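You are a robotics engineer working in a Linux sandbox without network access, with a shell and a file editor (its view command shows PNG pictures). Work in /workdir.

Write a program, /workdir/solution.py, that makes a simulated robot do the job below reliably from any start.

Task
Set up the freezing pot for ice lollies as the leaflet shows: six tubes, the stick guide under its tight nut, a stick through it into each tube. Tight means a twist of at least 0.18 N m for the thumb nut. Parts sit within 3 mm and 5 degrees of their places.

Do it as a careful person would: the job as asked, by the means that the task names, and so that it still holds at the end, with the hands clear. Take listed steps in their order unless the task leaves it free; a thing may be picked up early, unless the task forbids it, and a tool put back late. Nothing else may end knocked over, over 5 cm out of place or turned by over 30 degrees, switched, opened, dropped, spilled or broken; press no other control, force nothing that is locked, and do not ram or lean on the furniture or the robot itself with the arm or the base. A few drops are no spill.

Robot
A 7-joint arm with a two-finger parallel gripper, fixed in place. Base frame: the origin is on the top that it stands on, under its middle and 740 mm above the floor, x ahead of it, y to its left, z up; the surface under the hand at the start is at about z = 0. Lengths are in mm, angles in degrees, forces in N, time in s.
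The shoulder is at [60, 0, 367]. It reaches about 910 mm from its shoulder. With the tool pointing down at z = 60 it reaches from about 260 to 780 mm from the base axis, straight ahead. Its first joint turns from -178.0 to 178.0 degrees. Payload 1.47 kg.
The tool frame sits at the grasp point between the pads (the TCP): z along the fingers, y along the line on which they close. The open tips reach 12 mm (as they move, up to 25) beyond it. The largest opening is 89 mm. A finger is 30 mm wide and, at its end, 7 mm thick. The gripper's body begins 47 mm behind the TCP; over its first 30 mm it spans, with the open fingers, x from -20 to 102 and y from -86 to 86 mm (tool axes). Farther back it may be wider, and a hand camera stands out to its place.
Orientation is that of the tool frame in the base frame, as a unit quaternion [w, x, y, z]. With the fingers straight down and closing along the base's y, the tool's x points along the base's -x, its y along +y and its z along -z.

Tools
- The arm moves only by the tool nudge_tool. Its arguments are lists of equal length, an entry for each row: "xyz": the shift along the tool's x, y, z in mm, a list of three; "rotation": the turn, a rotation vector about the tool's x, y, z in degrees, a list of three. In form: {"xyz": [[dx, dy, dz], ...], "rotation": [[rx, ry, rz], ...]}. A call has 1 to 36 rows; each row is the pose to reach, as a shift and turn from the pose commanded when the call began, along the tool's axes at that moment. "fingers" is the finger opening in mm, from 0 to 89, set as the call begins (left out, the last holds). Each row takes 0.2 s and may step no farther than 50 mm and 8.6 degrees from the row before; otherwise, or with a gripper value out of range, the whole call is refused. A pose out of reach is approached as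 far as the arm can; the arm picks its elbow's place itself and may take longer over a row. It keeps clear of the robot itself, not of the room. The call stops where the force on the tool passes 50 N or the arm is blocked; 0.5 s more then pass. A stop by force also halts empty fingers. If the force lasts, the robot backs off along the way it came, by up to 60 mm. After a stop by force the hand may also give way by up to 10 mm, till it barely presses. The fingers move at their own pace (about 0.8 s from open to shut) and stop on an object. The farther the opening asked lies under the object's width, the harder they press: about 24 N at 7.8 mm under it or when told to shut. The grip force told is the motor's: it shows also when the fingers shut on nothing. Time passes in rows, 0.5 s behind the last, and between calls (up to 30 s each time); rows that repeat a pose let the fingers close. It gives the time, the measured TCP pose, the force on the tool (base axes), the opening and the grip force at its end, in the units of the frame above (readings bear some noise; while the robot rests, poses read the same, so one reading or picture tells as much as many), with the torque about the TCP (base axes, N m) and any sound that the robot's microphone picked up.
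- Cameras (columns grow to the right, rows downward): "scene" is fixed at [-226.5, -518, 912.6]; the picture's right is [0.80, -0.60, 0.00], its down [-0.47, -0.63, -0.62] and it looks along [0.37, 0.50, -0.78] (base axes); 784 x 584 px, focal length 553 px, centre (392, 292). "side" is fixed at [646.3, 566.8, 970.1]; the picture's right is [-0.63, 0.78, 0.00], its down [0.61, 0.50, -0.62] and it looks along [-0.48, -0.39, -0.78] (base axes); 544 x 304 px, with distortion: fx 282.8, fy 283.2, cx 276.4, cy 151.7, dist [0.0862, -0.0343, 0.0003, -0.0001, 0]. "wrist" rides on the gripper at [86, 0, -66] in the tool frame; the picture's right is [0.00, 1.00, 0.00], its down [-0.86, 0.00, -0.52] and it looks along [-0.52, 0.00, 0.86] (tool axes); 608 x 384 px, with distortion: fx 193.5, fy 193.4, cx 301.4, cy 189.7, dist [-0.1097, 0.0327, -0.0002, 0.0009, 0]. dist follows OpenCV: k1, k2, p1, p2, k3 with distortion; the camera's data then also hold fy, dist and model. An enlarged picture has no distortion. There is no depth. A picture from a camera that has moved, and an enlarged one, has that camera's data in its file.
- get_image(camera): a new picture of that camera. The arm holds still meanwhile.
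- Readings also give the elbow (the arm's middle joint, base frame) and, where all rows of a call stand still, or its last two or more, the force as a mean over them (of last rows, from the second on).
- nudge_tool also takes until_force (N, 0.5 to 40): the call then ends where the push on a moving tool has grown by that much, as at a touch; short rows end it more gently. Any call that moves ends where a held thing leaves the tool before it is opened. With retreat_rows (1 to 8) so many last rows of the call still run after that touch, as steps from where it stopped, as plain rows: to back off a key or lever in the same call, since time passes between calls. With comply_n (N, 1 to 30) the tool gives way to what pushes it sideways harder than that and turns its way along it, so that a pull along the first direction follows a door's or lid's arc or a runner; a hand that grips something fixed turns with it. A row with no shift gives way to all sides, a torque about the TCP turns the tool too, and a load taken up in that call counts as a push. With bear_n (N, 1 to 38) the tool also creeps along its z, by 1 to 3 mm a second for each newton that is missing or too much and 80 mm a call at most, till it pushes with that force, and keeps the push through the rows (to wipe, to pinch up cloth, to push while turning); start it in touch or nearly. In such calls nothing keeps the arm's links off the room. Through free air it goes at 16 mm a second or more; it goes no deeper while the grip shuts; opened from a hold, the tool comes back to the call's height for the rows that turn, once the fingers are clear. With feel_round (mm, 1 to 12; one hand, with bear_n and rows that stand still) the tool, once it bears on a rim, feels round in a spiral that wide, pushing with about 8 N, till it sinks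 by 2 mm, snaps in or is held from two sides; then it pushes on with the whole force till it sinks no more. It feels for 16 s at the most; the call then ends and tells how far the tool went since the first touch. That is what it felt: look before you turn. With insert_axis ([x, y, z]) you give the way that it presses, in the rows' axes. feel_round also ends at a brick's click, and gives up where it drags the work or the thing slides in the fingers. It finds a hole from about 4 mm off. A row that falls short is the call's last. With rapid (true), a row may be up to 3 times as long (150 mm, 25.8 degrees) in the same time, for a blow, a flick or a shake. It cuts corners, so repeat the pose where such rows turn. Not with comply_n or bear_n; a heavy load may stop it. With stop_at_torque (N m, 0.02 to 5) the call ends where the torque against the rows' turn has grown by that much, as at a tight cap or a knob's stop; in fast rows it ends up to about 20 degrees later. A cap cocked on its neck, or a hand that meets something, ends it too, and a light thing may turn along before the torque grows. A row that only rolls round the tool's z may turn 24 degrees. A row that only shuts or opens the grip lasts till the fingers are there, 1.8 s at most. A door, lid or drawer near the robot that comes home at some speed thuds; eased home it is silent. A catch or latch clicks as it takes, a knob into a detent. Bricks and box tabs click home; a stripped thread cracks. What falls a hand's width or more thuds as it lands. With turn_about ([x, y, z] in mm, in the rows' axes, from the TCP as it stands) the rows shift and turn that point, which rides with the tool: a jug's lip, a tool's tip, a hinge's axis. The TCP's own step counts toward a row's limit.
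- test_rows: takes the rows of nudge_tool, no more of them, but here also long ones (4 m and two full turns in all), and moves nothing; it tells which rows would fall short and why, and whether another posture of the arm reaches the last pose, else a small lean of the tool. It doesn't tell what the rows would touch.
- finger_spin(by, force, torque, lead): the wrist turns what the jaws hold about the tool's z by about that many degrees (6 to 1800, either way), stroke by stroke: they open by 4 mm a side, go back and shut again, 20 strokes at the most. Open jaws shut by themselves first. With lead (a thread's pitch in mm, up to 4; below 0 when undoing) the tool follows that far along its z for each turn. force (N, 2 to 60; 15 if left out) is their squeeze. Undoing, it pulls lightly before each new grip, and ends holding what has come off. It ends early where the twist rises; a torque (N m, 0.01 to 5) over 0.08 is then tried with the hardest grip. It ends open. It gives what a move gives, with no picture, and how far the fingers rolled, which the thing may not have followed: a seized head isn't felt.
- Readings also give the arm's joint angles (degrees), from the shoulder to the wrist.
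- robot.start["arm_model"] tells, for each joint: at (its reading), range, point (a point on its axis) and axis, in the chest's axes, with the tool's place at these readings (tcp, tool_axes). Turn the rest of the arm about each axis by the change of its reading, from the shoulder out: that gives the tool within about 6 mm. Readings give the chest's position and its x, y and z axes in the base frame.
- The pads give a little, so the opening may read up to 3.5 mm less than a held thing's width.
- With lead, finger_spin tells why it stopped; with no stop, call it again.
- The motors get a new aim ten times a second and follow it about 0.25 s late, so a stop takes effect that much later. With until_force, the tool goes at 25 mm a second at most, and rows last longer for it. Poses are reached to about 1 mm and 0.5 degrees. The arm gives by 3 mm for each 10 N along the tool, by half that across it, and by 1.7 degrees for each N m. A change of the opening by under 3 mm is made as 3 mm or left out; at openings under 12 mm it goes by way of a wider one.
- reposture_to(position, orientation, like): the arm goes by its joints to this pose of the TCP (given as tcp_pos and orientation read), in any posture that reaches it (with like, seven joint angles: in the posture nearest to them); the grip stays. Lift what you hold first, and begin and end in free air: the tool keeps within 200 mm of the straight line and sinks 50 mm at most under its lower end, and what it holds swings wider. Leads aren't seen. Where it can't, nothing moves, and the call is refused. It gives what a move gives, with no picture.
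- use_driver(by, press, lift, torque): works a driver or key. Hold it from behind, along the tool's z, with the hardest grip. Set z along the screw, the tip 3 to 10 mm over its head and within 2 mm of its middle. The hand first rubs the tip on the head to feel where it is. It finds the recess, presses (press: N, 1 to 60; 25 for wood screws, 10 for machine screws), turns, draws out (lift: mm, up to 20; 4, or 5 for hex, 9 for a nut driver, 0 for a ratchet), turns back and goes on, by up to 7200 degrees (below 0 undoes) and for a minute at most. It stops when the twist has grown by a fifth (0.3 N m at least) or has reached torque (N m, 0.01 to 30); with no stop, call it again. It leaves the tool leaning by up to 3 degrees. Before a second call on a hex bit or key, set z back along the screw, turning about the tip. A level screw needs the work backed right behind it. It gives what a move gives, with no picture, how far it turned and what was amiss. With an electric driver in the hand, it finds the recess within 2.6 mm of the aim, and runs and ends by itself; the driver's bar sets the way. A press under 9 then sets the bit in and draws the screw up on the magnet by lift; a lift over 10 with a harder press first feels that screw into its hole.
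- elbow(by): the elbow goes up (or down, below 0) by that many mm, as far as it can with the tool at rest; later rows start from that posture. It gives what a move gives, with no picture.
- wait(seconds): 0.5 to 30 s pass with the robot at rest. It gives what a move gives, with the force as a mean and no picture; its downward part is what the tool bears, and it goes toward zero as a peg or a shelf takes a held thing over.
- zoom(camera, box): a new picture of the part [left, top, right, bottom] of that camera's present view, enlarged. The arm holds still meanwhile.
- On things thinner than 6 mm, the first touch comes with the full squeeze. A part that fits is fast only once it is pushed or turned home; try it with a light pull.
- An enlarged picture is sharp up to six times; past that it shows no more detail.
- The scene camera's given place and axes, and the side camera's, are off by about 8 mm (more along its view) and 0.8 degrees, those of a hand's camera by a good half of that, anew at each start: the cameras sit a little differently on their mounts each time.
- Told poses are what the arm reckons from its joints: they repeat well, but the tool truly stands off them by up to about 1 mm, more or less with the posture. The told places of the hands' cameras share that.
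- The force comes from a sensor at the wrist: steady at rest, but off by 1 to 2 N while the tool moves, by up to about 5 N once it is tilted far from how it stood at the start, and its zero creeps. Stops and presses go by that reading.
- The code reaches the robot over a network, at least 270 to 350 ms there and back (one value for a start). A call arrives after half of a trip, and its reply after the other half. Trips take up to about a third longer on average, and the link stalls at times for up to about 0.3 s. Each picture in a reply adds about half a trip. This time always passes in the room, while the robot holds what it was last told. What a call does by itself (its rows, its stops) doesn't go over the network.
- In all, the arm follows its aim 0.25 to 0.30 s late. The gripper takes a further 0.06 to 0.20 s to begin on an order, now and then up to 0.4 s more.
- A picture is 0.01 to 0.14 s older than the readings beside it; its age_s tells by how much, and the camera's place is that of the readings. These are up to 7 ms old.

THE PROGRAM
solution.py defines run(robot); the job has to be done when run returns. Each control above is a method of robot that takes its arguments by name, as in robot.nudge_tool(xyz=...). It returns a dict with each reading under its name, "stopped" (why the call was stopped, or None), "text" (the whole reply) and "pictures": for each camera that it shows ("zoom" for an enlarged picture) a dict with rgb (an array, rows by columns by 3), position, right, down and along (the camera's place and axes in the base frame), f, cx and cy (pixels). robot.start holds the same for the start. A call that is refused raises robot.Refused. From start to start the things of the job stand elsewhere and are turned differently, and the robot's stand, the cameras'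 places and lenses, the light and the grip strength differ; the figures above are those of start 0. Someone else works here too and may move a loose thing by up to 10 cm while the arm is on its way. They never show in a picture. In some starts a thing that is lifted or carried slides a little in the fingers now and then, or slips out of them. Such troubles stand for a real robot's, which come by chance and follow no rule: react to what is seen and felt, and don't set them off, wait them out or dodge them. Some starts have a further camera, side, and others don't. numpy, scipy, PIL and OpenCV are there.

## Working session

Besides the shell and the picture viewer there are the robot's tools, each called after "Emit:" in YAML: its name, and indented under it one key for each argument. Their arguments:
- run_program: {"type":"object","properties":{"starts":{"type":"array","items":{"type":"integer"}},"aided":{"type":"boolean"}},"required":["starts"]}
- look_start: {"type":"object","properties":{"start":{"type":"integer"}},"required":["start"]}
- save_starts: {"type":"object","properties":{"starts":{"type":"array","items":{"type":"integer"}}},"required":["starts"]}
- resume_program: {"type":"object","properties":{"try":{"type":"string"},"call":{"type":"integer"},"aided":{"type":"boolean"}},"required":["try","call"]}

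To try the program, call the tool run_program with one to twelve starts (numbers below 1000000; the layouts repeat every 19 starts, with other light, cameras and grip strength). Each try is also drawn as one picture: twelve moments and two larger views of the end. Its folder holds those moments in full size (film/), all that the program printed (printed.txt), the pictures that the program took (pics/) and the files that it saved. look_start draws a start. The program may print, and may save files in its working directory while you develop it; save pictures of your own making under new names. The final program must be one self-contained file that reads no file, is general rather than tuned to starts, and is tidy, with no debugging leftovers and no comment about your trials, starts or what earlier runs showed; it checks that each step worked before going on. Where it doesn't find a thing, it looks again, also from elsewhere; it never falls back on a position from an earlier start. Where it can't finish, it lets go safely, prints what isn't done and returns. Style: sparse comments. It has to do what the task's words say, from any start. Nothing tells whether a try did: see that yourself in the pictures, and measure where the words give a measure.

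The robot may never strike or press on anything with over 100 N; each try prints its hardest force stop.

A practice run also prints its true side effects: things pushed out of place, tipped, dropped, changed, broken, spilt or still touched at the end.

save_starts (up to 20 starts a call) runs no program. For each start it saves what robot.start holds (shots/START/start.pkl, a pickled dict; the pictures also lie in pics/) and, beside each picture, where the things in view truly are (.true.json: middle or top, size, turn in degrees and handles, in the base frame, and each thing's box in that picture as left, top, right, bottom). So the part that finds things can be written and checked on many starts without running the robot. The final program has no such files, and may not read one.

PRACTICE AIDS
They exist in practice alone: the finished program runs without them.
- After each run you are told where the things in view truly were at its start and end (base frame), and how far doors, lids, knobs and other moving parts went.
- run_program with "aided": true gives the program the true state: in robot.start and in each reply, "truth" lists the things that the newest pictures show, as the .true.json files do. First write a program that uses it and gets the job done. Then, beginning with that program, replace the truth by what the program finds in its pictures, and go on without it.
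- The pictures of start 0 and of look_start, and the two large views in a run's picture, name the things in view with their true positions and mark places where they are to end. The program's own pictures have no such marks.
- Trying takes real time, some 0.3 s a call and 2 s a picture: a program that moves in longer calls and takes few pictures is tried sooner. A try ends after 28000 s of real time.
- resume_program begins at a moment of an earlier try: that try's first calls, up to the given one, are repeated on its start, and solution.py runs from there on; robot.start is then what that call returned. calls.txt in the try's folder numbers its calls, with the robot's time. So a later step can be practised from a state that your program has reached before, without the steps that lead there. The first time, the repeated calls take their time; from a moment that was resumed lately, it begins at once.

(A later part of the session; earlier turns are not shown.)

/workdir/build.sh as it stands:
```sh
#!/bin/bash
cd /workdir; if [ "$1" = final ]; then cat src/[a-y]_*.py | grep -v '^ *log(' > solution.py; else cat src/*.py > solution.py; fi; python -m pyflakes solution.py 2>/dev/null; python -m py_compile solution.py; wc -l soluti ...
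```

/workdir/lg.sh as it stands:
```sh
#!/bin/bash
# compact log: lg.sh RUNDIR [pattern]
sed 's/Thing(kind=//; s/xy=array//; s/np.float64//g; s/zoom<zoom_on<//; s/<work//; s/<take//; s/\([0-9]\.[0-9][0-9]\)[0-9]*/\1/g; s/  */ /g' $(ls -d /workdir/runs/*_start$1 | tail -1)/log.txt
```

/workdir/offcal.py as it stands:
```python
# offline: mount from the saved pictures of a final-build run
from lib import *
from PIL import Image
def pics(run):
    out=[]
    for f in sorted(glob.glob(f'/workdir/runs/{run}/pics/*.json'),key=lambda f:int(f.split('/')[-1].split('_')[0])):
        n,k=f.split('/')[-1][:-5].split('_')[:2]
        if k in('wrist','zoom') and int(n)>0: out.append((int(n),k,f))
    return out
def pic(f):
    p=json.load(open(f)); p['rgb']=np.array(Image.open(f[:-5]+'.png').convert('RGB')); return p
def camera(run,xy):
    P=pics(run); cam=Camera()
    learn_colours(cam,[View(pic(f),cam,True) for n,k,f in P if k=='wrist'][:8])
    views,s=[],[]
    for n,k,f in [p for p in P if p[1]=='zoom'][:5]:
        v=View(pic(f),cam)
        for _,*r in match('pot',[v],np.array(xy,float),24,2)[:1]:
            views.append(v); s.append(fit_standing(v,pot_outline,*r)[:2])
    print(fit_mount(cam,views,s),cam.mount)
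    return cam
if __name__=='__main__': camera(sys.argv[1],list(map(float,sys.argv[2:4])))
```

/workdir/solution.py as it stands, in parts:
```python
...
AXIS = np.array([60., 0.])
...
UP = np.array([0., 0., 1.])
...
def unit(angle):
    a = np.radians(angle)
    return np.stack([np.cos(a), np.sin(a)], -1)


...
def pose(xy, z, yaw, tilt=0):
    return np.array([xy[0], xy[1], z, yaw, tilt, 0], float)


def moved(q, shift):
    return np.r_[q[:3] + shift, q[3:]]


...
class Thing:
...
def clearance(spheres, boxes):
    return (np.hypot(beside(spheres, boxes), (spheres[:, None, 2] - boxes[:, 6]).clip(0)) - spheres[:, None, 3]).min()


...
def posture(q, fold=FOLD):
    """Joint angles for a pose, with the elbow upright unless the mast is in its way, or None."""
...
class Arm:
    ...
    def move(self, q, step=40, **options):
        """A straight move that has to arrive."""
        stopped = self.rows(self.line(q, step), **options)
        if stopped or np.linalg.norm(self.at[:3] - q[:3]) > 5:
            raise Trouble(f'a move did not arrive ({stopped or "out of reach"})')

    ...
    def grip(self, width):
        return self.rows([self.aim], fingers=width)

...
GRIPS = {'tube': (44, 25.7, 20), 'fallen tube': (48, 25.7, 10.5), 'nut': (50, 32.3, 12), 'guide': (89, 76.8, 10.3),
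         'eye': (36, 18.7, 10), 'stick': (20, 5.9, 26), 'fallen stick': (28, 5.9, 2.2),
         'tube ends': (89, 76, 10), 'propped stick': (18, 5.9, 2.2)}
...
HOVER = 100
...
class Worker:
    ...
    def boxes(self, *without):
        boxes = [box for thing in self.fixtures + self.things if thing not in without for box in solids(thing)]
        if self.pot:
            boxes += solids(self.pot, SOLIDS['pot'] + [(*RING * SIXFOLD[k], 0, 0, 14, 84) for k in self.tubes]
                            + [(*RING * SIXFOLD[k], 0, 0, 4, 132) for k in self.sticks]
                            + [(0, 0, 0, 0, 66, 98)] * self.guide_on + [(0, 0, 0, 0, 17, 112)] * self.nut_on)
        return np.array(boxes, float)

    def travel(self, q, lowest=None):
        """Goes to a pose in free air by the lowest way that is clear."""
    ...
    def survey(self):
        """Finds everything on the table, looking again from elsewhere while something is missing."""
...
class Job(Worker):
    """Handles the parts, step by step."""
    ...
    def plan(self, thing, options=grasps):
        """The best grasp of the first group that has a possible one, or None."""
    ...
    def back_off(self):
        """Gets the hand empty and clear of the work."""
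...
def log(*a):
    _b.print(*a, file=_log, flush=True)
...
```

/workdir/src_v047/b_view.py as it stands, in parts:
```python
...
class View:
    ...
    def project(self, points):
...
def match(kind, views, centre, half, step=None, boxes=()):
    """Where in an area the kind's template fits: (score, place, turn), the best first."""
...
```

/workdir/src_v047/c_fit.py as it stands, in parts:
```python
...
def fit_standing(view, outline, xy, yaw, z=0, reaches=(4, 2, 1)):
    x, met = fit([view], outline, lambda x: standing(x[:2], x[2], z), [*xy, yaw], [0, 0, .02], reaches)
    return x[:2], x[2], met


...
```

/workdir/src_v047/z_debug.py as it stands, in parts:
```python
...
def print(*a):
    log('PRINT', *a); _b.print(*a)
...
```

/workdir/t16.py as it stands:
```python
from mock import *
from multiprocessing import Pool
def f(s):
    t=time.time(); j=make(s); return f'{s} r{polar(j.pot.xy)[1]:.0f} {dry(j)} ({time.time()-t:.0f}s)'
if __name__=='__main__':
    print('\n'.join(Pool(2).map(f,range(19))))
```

Emit:
run_program:
  starts: [197,199,193]
  aided: true

```text
start 197: the program ran to its end; ended at 1318 s after 640 calls; force stops 0; side effects: none; picture: runs/050_start197/film.png
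truly, at the start (base frame, mm): freezing pot middle [344.0, 175.0, 56.0], turned 89.0 degrees; lolly tube middle [209.0, 353.0, 38.0], turned -136.0 degrees; lolly tube middle [467.0, 704.0, 38.0], turned -161.0 degrees; lolly tube middle [325.0, 313.0, 38.0], turned 96.0 degrees; lolly tube middle [282.0, 388.0, 38.0], turned 99.0 degrees; lolly tube middle [177.0, 594.0, 38.0], turned 175.0 degrees; lolly tube middle [192.0, 154.0, 38.0], turned 24.0 degrees; stick guide middle [290.0, -53.0, 6.0], turned -92.0 degrees; bamboo stick middle [240.0, -192.0, 68.0], turned -96.0 degrees; bamboo stick middle [236.0, -236.0, 68.0], turned -96.0 degrees; bamboo stick middle [285.0, -197.0, 68.0], turned -96.0 degrees; bamboo stick middle [280.0, -240.0, 68.0], turned -96.0 degrees; bamboo stick middle [330.0, -201.0, 68.0], turned -96.0 degrees; bamboo stick middle [325.0, -245.0, 68.0], turned -96.0 degrees; thumb nut middle [117.0, 390.0, 7.0], turned -50.0 degrees; stick block middle [283.0, -219.0, 19.0], turned -96.0 degrees
truly, at the end (base frame, mm): freezing pot middle [344.0, 175.0, 56.0], turned 89.0 degrees; lolly tube middle [296.0, 205.0, 46.0], turned 178.0 degrees; lolly tube middle [391.0, 145.0, 46.0], turned -93.0 degrees; lolly tube middle [345.0, 232.0, 46.0], turned 95.0 degrees; lolly tube middle [543.0, 853.0, 13.0], turned 36.0 degrees; lolly tube middle [343.0, 119.0, 46.0], turned 147.0 degrees; lolly tube middle [295.0, 147.0, 46.0], turned 6.0 degrees; stick guide middle [290.0, -53.0, 6.0], turned -92.0 degrees; bamboo stick middle [240.0, -192.0, 68.0], turned -96.0 degrees; bamboo stick middle [236.0, -236.0, 68.0], turned -96.0 degrees; bamboo stick middle [285.0, -197.0, 68.0], turned -96.0 degrees; bamboo stick middle [280.0, -240.0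, 68.0], turned -96.0 degrees; bamboo stick middle [330.0, -201.0, 68.0], turned -96.0 degrees; bamboo stick middle [325.0, -245.0, 68.0], turned -96.0 degrees; thumb nut middle [117.0, 390.0, 7.0], turned -50.0 degrees; tube block middle [280.0, 560.0, 16.0], turned -90.0 degrees
Trouble: no tube was found that the hand can get at
Trouble: no tube was found that the hand can get at
Trouble: no tube was found that the hand can get at
Trouble: no tube was found that the hand can get at
left 1

start 199: the program ran to its end; ended at 628 s after 318 calls; force stops 0; side effects: none; picture: runs/050_start199/film.png
truly, at the start (base frame, mm): freezing pot middle [441.0, -64.0, 56.0], turned -26.0 degrees; lolly tube middle [431.0, 306.0, 38.0], turned -142.0 degrees; lolly tube middle [411.0, 364.0, 38.0], turned -90.0 degrees; lolly tube middle [508.0, 158.0, 38.0], turned -114.0 degrees; lolly tube middle [405.0, 209.0, 38.0], turned 42.0 degrees; lolly tube middle [451.0, 176.0, 38.0], turned -173.0 degrees; lolly tube middle [489.0, 276.0, 38.0], turned -161.0 degrees; stick guide middle [281.0, 156.0, 6.0], turned -25.0 degrees; bamboo stick middle [205.0, -226.0, 68.0], turned -107.0 degrees; bamboo stick middle [192.0, -268.0, 68.0], turned -107.0 degrees; bamboo stick middle [248.0, -239.0, 68.0], turned -107.0 degrees; bamboo stick middle [235.0, -281.0, 68.0], turned -107.0 degrees; bamboo stick middle [291.0, -252.0, 68.0], turned -107.0 degrees; bamboo stick middle [279.0, -294.0, 68.0], turned -107.0 degrees; thumb nut middle [730.0, 250.0, 7.0], turned 55.0 degrees; leaflet middle [650.0, -207.0, 133.0], turned -139.0 degrees
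truly, at the end (base frame, mm): freezing pot middle [441.0, -64.0, 56.0], turned -26.0 degrees; lolly tube middle [391.0, -39.0, 46.0], turned 165.0 degrees; lolly tube middle [445.0, -120.0, 46.0], turned 173.0 degrees; lolly tube middle [491.0, -89.0, 46.0], turned -62.0 degrees; lolly tube middle [395.0, -95.0, 46.0], turned 24.0 degrees; lolly tube middle [488.0, -33.0, 46.0], turned 155.0 degrees; lolly tube middle [437.0, -8.0, 46.0], turned -142.0 degrees; stick guide middle [281.0, 156.0, 6.0], turned -25.0 degrees; bamboo stick middle [205.0, -226.0, 68.0], turned -107.0 degrees; bamboo stick middle [192.0, -268.0, 68.0], turned -107.0 degrees; bamboo stick middle [248.0, -239.0, 68.0], turned -107.0 degrees; bamboo stick middle [235.0, -281.0, 68.0], turned -107.0 degrees; bamboo stick middle [291.0, -252.0, 68.0], turned -107.0 degrees; bamboo stick middle [279.0, -294.0, 68.0], turned -107.0 degrees; thumb nut middle [730.0, 250.0, 7.0], turned 55.0 degrees; leaflet middle [650.0, -207.0, 133.0], turned -139.0 degrees
left 0

start 193: the program ran to its end; ended at 674 s after 339 calls; force stops 0; side effects: none; picture: runs/050_start193/film.png
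truly, at the start (base frame, mm): freezing pot middle [384.0, 139.0, 56.0], turned -4.0 degrees; lolly tube middle [650.0, 86.0, 38.0], turned 12.0 degrees; lolly tube middle [629.0, 15.0, 38.0], turned 67.0 degrees; lolly tube middle [600.0, 429.0, 38.0], turned -120.0 degrees; lolly tube middle [799.0, 188.0, 38.0], turned -125.0 degrees; lolly tube middle [540.0, 59.0, 38.0], turned -155.0 degrees; lolly tube middle [517.0, 394.0, 38.0], turned 32.0 degrees; stick guide middle [233.0, -26.0, 6.0], turned -135.0 degrees; bamboo stick middle [193.0, -299.0, 68.0], turned -112.0 degrees; bamboo stick middle [177.0, -340.0, 68.0], turned -112.0 degrees; bamboo stick middle [235.0, -316.0, 68.0], turned -112.0 degrees; bamboo stick middle [218.0, -357.0, 68.0], turned -112.0 degrees; bamboo stick middle [276.0, -333.0, 68.0], turned -112.0 degrees; bamboo stick middle [260.0, -374.0, 68.0], turned -112.0 degrees; thumb nut middle [513.0, 289.0, 7.0], turned -96.0 degrees; tube block middle [665.0, 269.0, 16.0], turned -135.0 degrees
truly, at the end (base frame, mm): freezing pot middle [385.0, 139.0, 56.0], turned -4.0 degrees; lolly tube middle [354.0, 93.0, 46.0], turned 26.0 degrees; lolly tube middle [329.0, 143.0, 46.0], turned 86.0 degrees; lolly tube middle [410.0, 89.0, 46.0], turned 161.0 degrees; lolly tube middle [416.0, 186.0, 46.0], turned 168.0 degrees; lolly tube middle [440.0, 136.0, 46.0], turned -123.0 degrees; lolly tube middle [360.0, 190.0, 46.0], turned 73.0 degrees; stick guide middle [233.0, -26.0, 6.0], turned -135.0 degrees; bamboo stick middle [193.0, -299.0, 68.0], turned -112.0 degrees; bamboo stick middle [177.0, -340.0, 68.0], turned -112.0 degrees; bamboo stick middle [235.0, -316.0, 68.0], turned -112.0 degrees; bamboo stick middle [218.0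, -357.0, 68.0], turned -112.0 degrees; bamboo stick middle [276.0, -333.0, 68.0], turned -112.0 degrees; bamboo stick middle [260.0, -374.0, 68.0], turned -112.0 degrees; thumb nut middle [513.0, 289.0, 7.0], turned -96.0 degrees; tube block middle [665.0, 269.0, 16.0], turned -135.0 degrees
the arm has left its way
Trouble: the fallen tube is no longer there
left 0
```

```bash
cd /workdir; for s in 197 199 193; do echo == $s; ./lg.sh $s | grep -E "^(STAGED|RECOVER|propped|PRINT|close 'f|REFUSED|Trace)" | sed -E "s/, z=0.0.*->/ ->/" | cut -c1-130; done; ./lg.sh 193 | grep -B8 -A2 'left its way' | cut -c1-300
```

```text
== 197
STAGED [289.69 724.46]
STAGED [581.08 593.78]
RECOVER
propped 0.34 [500.69 565.97 27.33 352. 25. ] 4
propped 0.22 [270.33 460. 25.62 176. 3. ] 4
propped 0.27 [504.35 85.5 50.41 346. 67. ] 4
propped 0 [152. 54.5 12.5 271. -1. ] 0
propped 0.31 [350. 534.33 20.62 267. -13. ] 4
propped 0.31 [350.5 561.83 21.12 272. 6. ] 4
propped 0 [152.5 74.5 12.5 271. 2. ] 0
close 'fallen tube', ([508., 580.]), yaw=(10.0) -> [505.42 577.43] 13.1 1.0 0.94
close 'fallen tube', ([529.51, -99.8 ]), yaw=(-12.00) -> [ 529.76 -100.14] 167.8 1.0 0.94
close 'fallen tube', ([ 529.76, -100.14]), yaw=(167.76) -> [ 529.57 -100.49] 168.5 0.99 0.98
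PRINT Trouble: no tube was found that the hand can get at
propped 0.3 [499.5 131.65 33.41 273. 53. ] 4
propped 0.35 [505.21 79.7 40.41 354. 69. ] 4
propped 0.2 [263.83 460. 23.12 171. 5. ] 4
propped 0.32 [350. 541.67 19.62 88. 5. ] 4
propped 0.32 [349. 527.33 14.62 270. 1. ] 4
propped 0 [155.4 57.92 15. 93. -11. ] 0
propped 0.32 [348.5 567.17 15.62 86. 14. ] 4
propped 0.3 [344.4 611.42 17.5 102. -10. ] 4
PRINT Trouble: no tube was found that the hand can get at
propped 0.21 [268.33 462.5 30.62 179. -6. ] 4
propped 0.32 [349.5 543.5 18. 89. 6. ] 4
propped 0.2 [300.6 459.55 30.62 358. -6. ] 4
propped 0.31 [350. 571.33 22.12 270. 0. ] 4
PRINT Trouble: no tube was found that the hand can get at
propped 0.33 [505. 134.15 35.91 265. 57. ] 4
propped 0.33 [507.5 81. 41.41 -9. 70. ] 4
propped 0.22 [270.33 461.5 14.62 183. 19. ] 4
propped 0.28 [344.1 608.08 13. 284. 9. ] 4
propped 0.32 [348.5 554.67 12.62 87. 14. ] 4
propped 0.31 [346. 527.33 12.12 269. 7. ] 4
propped 0.31 [348. 581.33 15.62 266. -10. ] 4
propped 0.23 [287.17 461. 29.62 -3. -2. ] 4
PRINT Trouble: no tube was found that the hand can get at
PRINT left 1
== 199
STAGED [805.12 149.66]
STAGED [587.33 588.24]
RECOVER
close 'fallen tube', ([764., 92.]), yaw=(50.0) -> [759. 89.95] 53.1 1.0 0.93
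close 'fallen tube', ([421.33, 401.3 ]), yaw=(48.00) -> [423.51 399.9 ] 47.5 1.0 0.93
close 'fallen tube', ([423.51, 399.9 ]), yaw=(227.51) -> [424.04 400.01] 47.5 1.0 0.97
close 'fallen tube', ([504., 596.]), yaw=(10.0) -> [507.59 595.06] 2.0 1.0 0.93
close 'fallen tube', ([507.59, 595.06]), yaw=(2.04) -> [508.05 594.78] 2.5 1.0 0.93
close 'fallen tube', ([421.33, 401.3 ]), yaw=(48.00) -> [418.92 405.14] 47.8 1.0 0.94
close 'fallen tube', ([418.92, 405.14]), yaw=(227.76) -> [419.08 405.02] 47.7 1.0 0.96
PRINT left 0
== 193
REFUSED [ 27.22 62.5 0. 53.67 -129.72 -40.23 102.49]
PRINT the arm has left its way
STAGED [845.85 80.86]
RECOVER
close 'fallen tube', ([780., 120.]), yaw=(150.0) -> [777.58 121.95] 146.7 1.0 0.93
close 'fallen tube', ([475.91, -58.45]), yaw=(172.0) -> [476.82 -56.58] 170.8 1.0 0.94
PRINT Trouble: the fallen tube is no longer there
close 'fallen tube', ([ 464., -108.]), yaw=(160.0) -> [ 461.88 -107.11] 163.9 1.0 0.94
close 'fallen tube', ([475.91, -58.45]), yaw=(172.0) -> [476.62 -61.03] 171.1 1.0 0.93
close 'fallen tube', ([476.62, -61.03]), yaw=(171.11) -> [477.31 -61.52] 171.1 0.95 0.98
PRINT left 0
#44 78s grip<pick [539.7,58.5,82.0,10.0,0.1,-0.1] F[0.2,-0.2,0.0] T0.0 w25.1 [7,28,0,125,0,26,-3] 
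#45 80s move<pick [539.5,58.2,181.7,10.0,-0.3,0.0] F[0.2,0.0,-0.5] T0.0 w25.1 [7,15,0,124,0,41,-3] 
#46 82s swing<travel [539.4,58.3,231.7,10.0,-0.3,0.0] F[0.2,-0.2,-0.4] T0.0 w25.1 [6,10,0,122,0,49,-3] 
#47 85s swing<travel [597.1,465.1,231.9,71.8,44.8,0.1] F[-0.3,-0.3,-0.1] T-0.09 w25.1 [37,36,2,95,67,24,-91] 
#48 88s swing<travel [728.4,497.4,343.5,80.4,56.0,-37.5] F[-0.1,0.0,-0.5] T-0.05 w25.1 [33,49,0,75,-29,-8,4] 
REFUSED [ 27.22 62.5 0. 53.67 -129.72 -40.23 102.49]
#50 90s move<swing<travel [701.7,526.8,344.8,88.4,61.5,-39.1] F[0.1,0.0,-0.5] T-0.05 w25.1 [29,51,8,76,-32,-16,2] 
#51 91s move<swing<travel [660.6,540.0,314.8,89.3,63.0,-30.3] F[0.0,-0.7,-0.5] T-0.01 w25.1 [16,55,28,80,-45,-15,-1] 
PRINT the arm has left its way
#52 92s back_off [660.6,539.7,313.7,89.2,63.0,-30.1] F[-0.1,-0.6,-0.5] T-0.02 w25.1 [16,55,28,80,-45,-15,-1] 
#53 95s swing<travel<put_down<back_off [381.2,355.8,231.8,47.9,0.1,-0.0] F[-0.2,0.0,-0.2] T0.0 w25.1 [46,9,2,123,0,48,0] 
```

```bash
cd /workdir && cat > dev/farprobe.py <<'E'


def _run(robot):
    job = Job(robot); arm = job.arm
    job.back_off(); job.survey()
    far = max(range(-80, 81, 5), key=lambda a: min(clearance(np.array([[*(AXIS + r * unit(a)), 0, 0]]), job.boxes()) for r in (600, 700, 800, 860)) - abs(a) / 2)
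    near = max(range(-50, 11, 5), key=lambda a: clearance(np.array([[*(AXIS + 200 * unit(a)), 0, 0]]), job.boxes()))
    log('AZ', far, near)
    for kind, r, rel in product(('fallen tube', 'fallen stick'), (150, 185, 755, 790, 820, 845), (0, 30, -45, 60, -70, 90)):
        az = far if r > 400 else near
        thing = Thing(kind, AXIS + r * unit(az), az + rel); job.things.append(thing)
        grasp = job.plan(thing)
        if grasp:
            try:
                job.travel(pose(AXIS + 400 * unit(az / 2), 300, az / 2))
                arm.grip(GRIPS[grasp.grip][0])
                job.travel(moved(grasp.pose, HOVER * UP)); arm.move(moved(grasp.pose, HOVER * UP))
                arm.move(moved(grasp.pose, 12 * UP), 15); error = arm.at - moved(grasp.pose, 12 * UP); off = abs(arm.joints - posture(moved(grasp.pose, 12 * UP))).max()
                arm.move(moved(grasp.pose, HOVER * UP), 15)
                log('PROBE', kind, r, rel, grasp.grip, grasp.pose[4], posture(grasp.pose).round(), 'ok', round(np.linalg.norm(error[:3]), 1), round(off))
            except Trouble as e:
                log('PROBE', kind, r, rel, grasp.grip, grasp.pose[4], posture(grasp.pose).round(), 'BAD', e); job.back_off()
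        job.things.remove(thing)
E
./build.sh && cat dev/farprobe.py >> solution.py
```

```text
1744 solution.py
```

Emit:
run_program:
  starts: [190]
  aided: true

```text
start 190: the program ran to its end; ended at 1113 s after 602 calls; force stops 0; side effects: none; picture: runs/051_start190/film.png
truly, at the start (base frame, mm): freezing pot middle [393.0, 31.0, 56.0], turned 169.0 degrees; lolly tube middle [499.0, 285.0, 38.0], turned -112.0 degrees; lolly tube middle [215.0, 125.0, 38.0], turned 127.0 degrees; lolly tube middle [168.0, 536.0, 38.0], turned 52.0 degrees; lolly tube middle [292.0, 226.0, 38.0], turned -58.0 degrees; lolly tube middle [104.0, 332.0, 13.0], turned 80.0 degrees; lolly tube middle [347.0, 198.0, 38.0], turned 94.0 degrees; stick guide middle [424.0, -226.0, 6.0], turned 90.0 degrees; bamboo stick middle [211.0, -402.0, 68.0], turned -96.0 degrees; bamboo stick middle [207.0, -446.0, 68.0], turned -96.0 degrees; bamboo stick middle [256.0, -407.0, 68.0], turned -96.0 degrees; bamboo stick middle [252.0, -450.0, 68.0], turned -96.0 degrees; bamboo stick middle [301.0, -411.0, 68.0], turned -96.0 degrees; bamboo stick middle [297.0, -455.0, 68.0], turned -96.0 degrees; thumb nut middle [180.0, -27.0, 7.0], turned -96.0 degrees; leaflet middle [642.0, 126.0, 133.0], turned -90.0 degrees
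truly, at the end (base frame, mm): freezing pot middle [393.0, 31.0, 56.0], turned 169.0 degrees; lolly tube middle [499.0, 285.0, 38.0], turned -112.0 degrees; lolly tube middle [215.0, 125.0, 38.0], turned 127.0 degrees; lolly tube middle [168.0, 536.0, 38.0], turned 52.0 degrees; lolly tube middle [292.0, 226.0, 38.0], turned -58.0 degrees; lolly tube middle [104.0, 332.0, 13.0], turned 80.0 degrees; lolly tube middle [347.0, 198.0, 38.0], turned 94.0 degrees; stick guide middle [424.0, -226.0, 6.0], turned 90.0 degrees; bamboo stick middle [211.0, -402.0, 68.0], turned -96.0 degrees; bamboo stick middle [207.0, -446.0, 68.0], turned -96.0 degrees; bamboo stick middle [256.0, -407.0, 68.0], turned -96.0 degrees; bamboo stick middle [252.0, -450.0, 68.0], turned -96.0 degrees; bamboo stick middle [301.0, -411.0, 68.0], turned -96.0 degrees; bamboo stick middle [297.0, -455.0, 68.0], turned -96.0 degrees; thumb nut middle [180.0, -27.0, 7.0], turned -96.0 degrees
```

```bash
cd /workdir && ./lg.sh 190 | grep -E '^(AZ|PROBE|REFUSED)' | sed 's/fallen //g; s/PROBE //; s/\. / /g' | cut -c1-110 > /tmp/p.txt; grep -c ' ok' /tmp/p.txt; grep -v ' ok' /tmp/p.txt; awk '/ ok/ && ($(NF)>6 || $(NF-1)>1.5)' /tmp/p.txt
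```

```text
61
AZ 50 -35
tube 185 30 tube -10.0 [-39 16 0 169 -28 5 13.] ok 0.0 7
tube 820 -45 tube 45.0 [ 55 83 0 44 -62 31 89.] ok 0.4 7
stick 185 30 stick -10.0 [-43 17 0 169 -40 5 22.] ok 0.2 9
stick 820 -45 stick 45.0 [ 55 83 0 44 -62 31 89.] ok 0.6 7
stick 820 -70 stick 45.0 [ 56 87 0 38 -59 33 86.] ok 3.4 6
```

```bash
cd /workdir && cat > t59.py <<'E'
from offcal import *
run=sys.argv[1]; xy=np.array(list(map(float,sys.argv[2:4]))); g=np.array(list(map(float,sys.argv[4:6])))
cam=camera(run,xy); ims=[]
for n,k,f in pics(run):
    if k!='zoom': continue
    v=View(pic(f),cam); u=v.project(np.array([[*g,12.]]))[0]; h,w=v.rgb.shape[:2]
    if .15*w<u[0]<.85*w and .15*h<u[1]<.85*h:
        m=match('guide',[v],g,60,2)
        if m:
            r=fit_standing(v,guide_outline,*m[0][1:]); print(n,v.told[0],round(m[0][0],2),np.round(r[0],1),round(r[1],1),round(r[2],2))
            im=v.rgb.astype(np.uint8); ims.append(cv2.resize(im,(500,400)))
cv2.imwrite('pics/a.png',np.hstack(ims[:3])[...,::-1])
E
python t59.py 047_start193 384 139 233 -26
```

```text
(array([384.45, 139.24]), np.float64(56.10510818121647), True) [-0.79  1.71  3.24  0.27  0.2   0.16]
186 [367.8 -71.1 195.4] 1.0 [232.1 -26.2] 45.5 0.83
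223 [216.4  12.8 195.3] 0.98 [234.3  36.1] 47.7 0.94
```

View /workdir/pics/a.png

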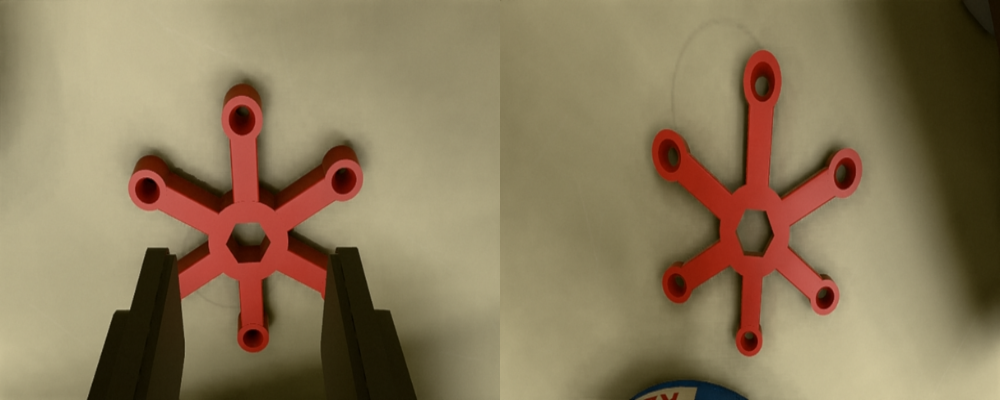

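```bash
cd /workdir && ./build.sh final && (OMP_NUM_THREADS=1 timeout 550 python t16.py 2>&1 | grep -c '!!'); awk 'length>120' solution.py; rm -rf src_v052 && cp -r src src_v052 && cp solution.py final_v052.py; grep -n 'open(\|pickle\|truth\| log(' solution.py
```

```text
1688 solution.py
0
```

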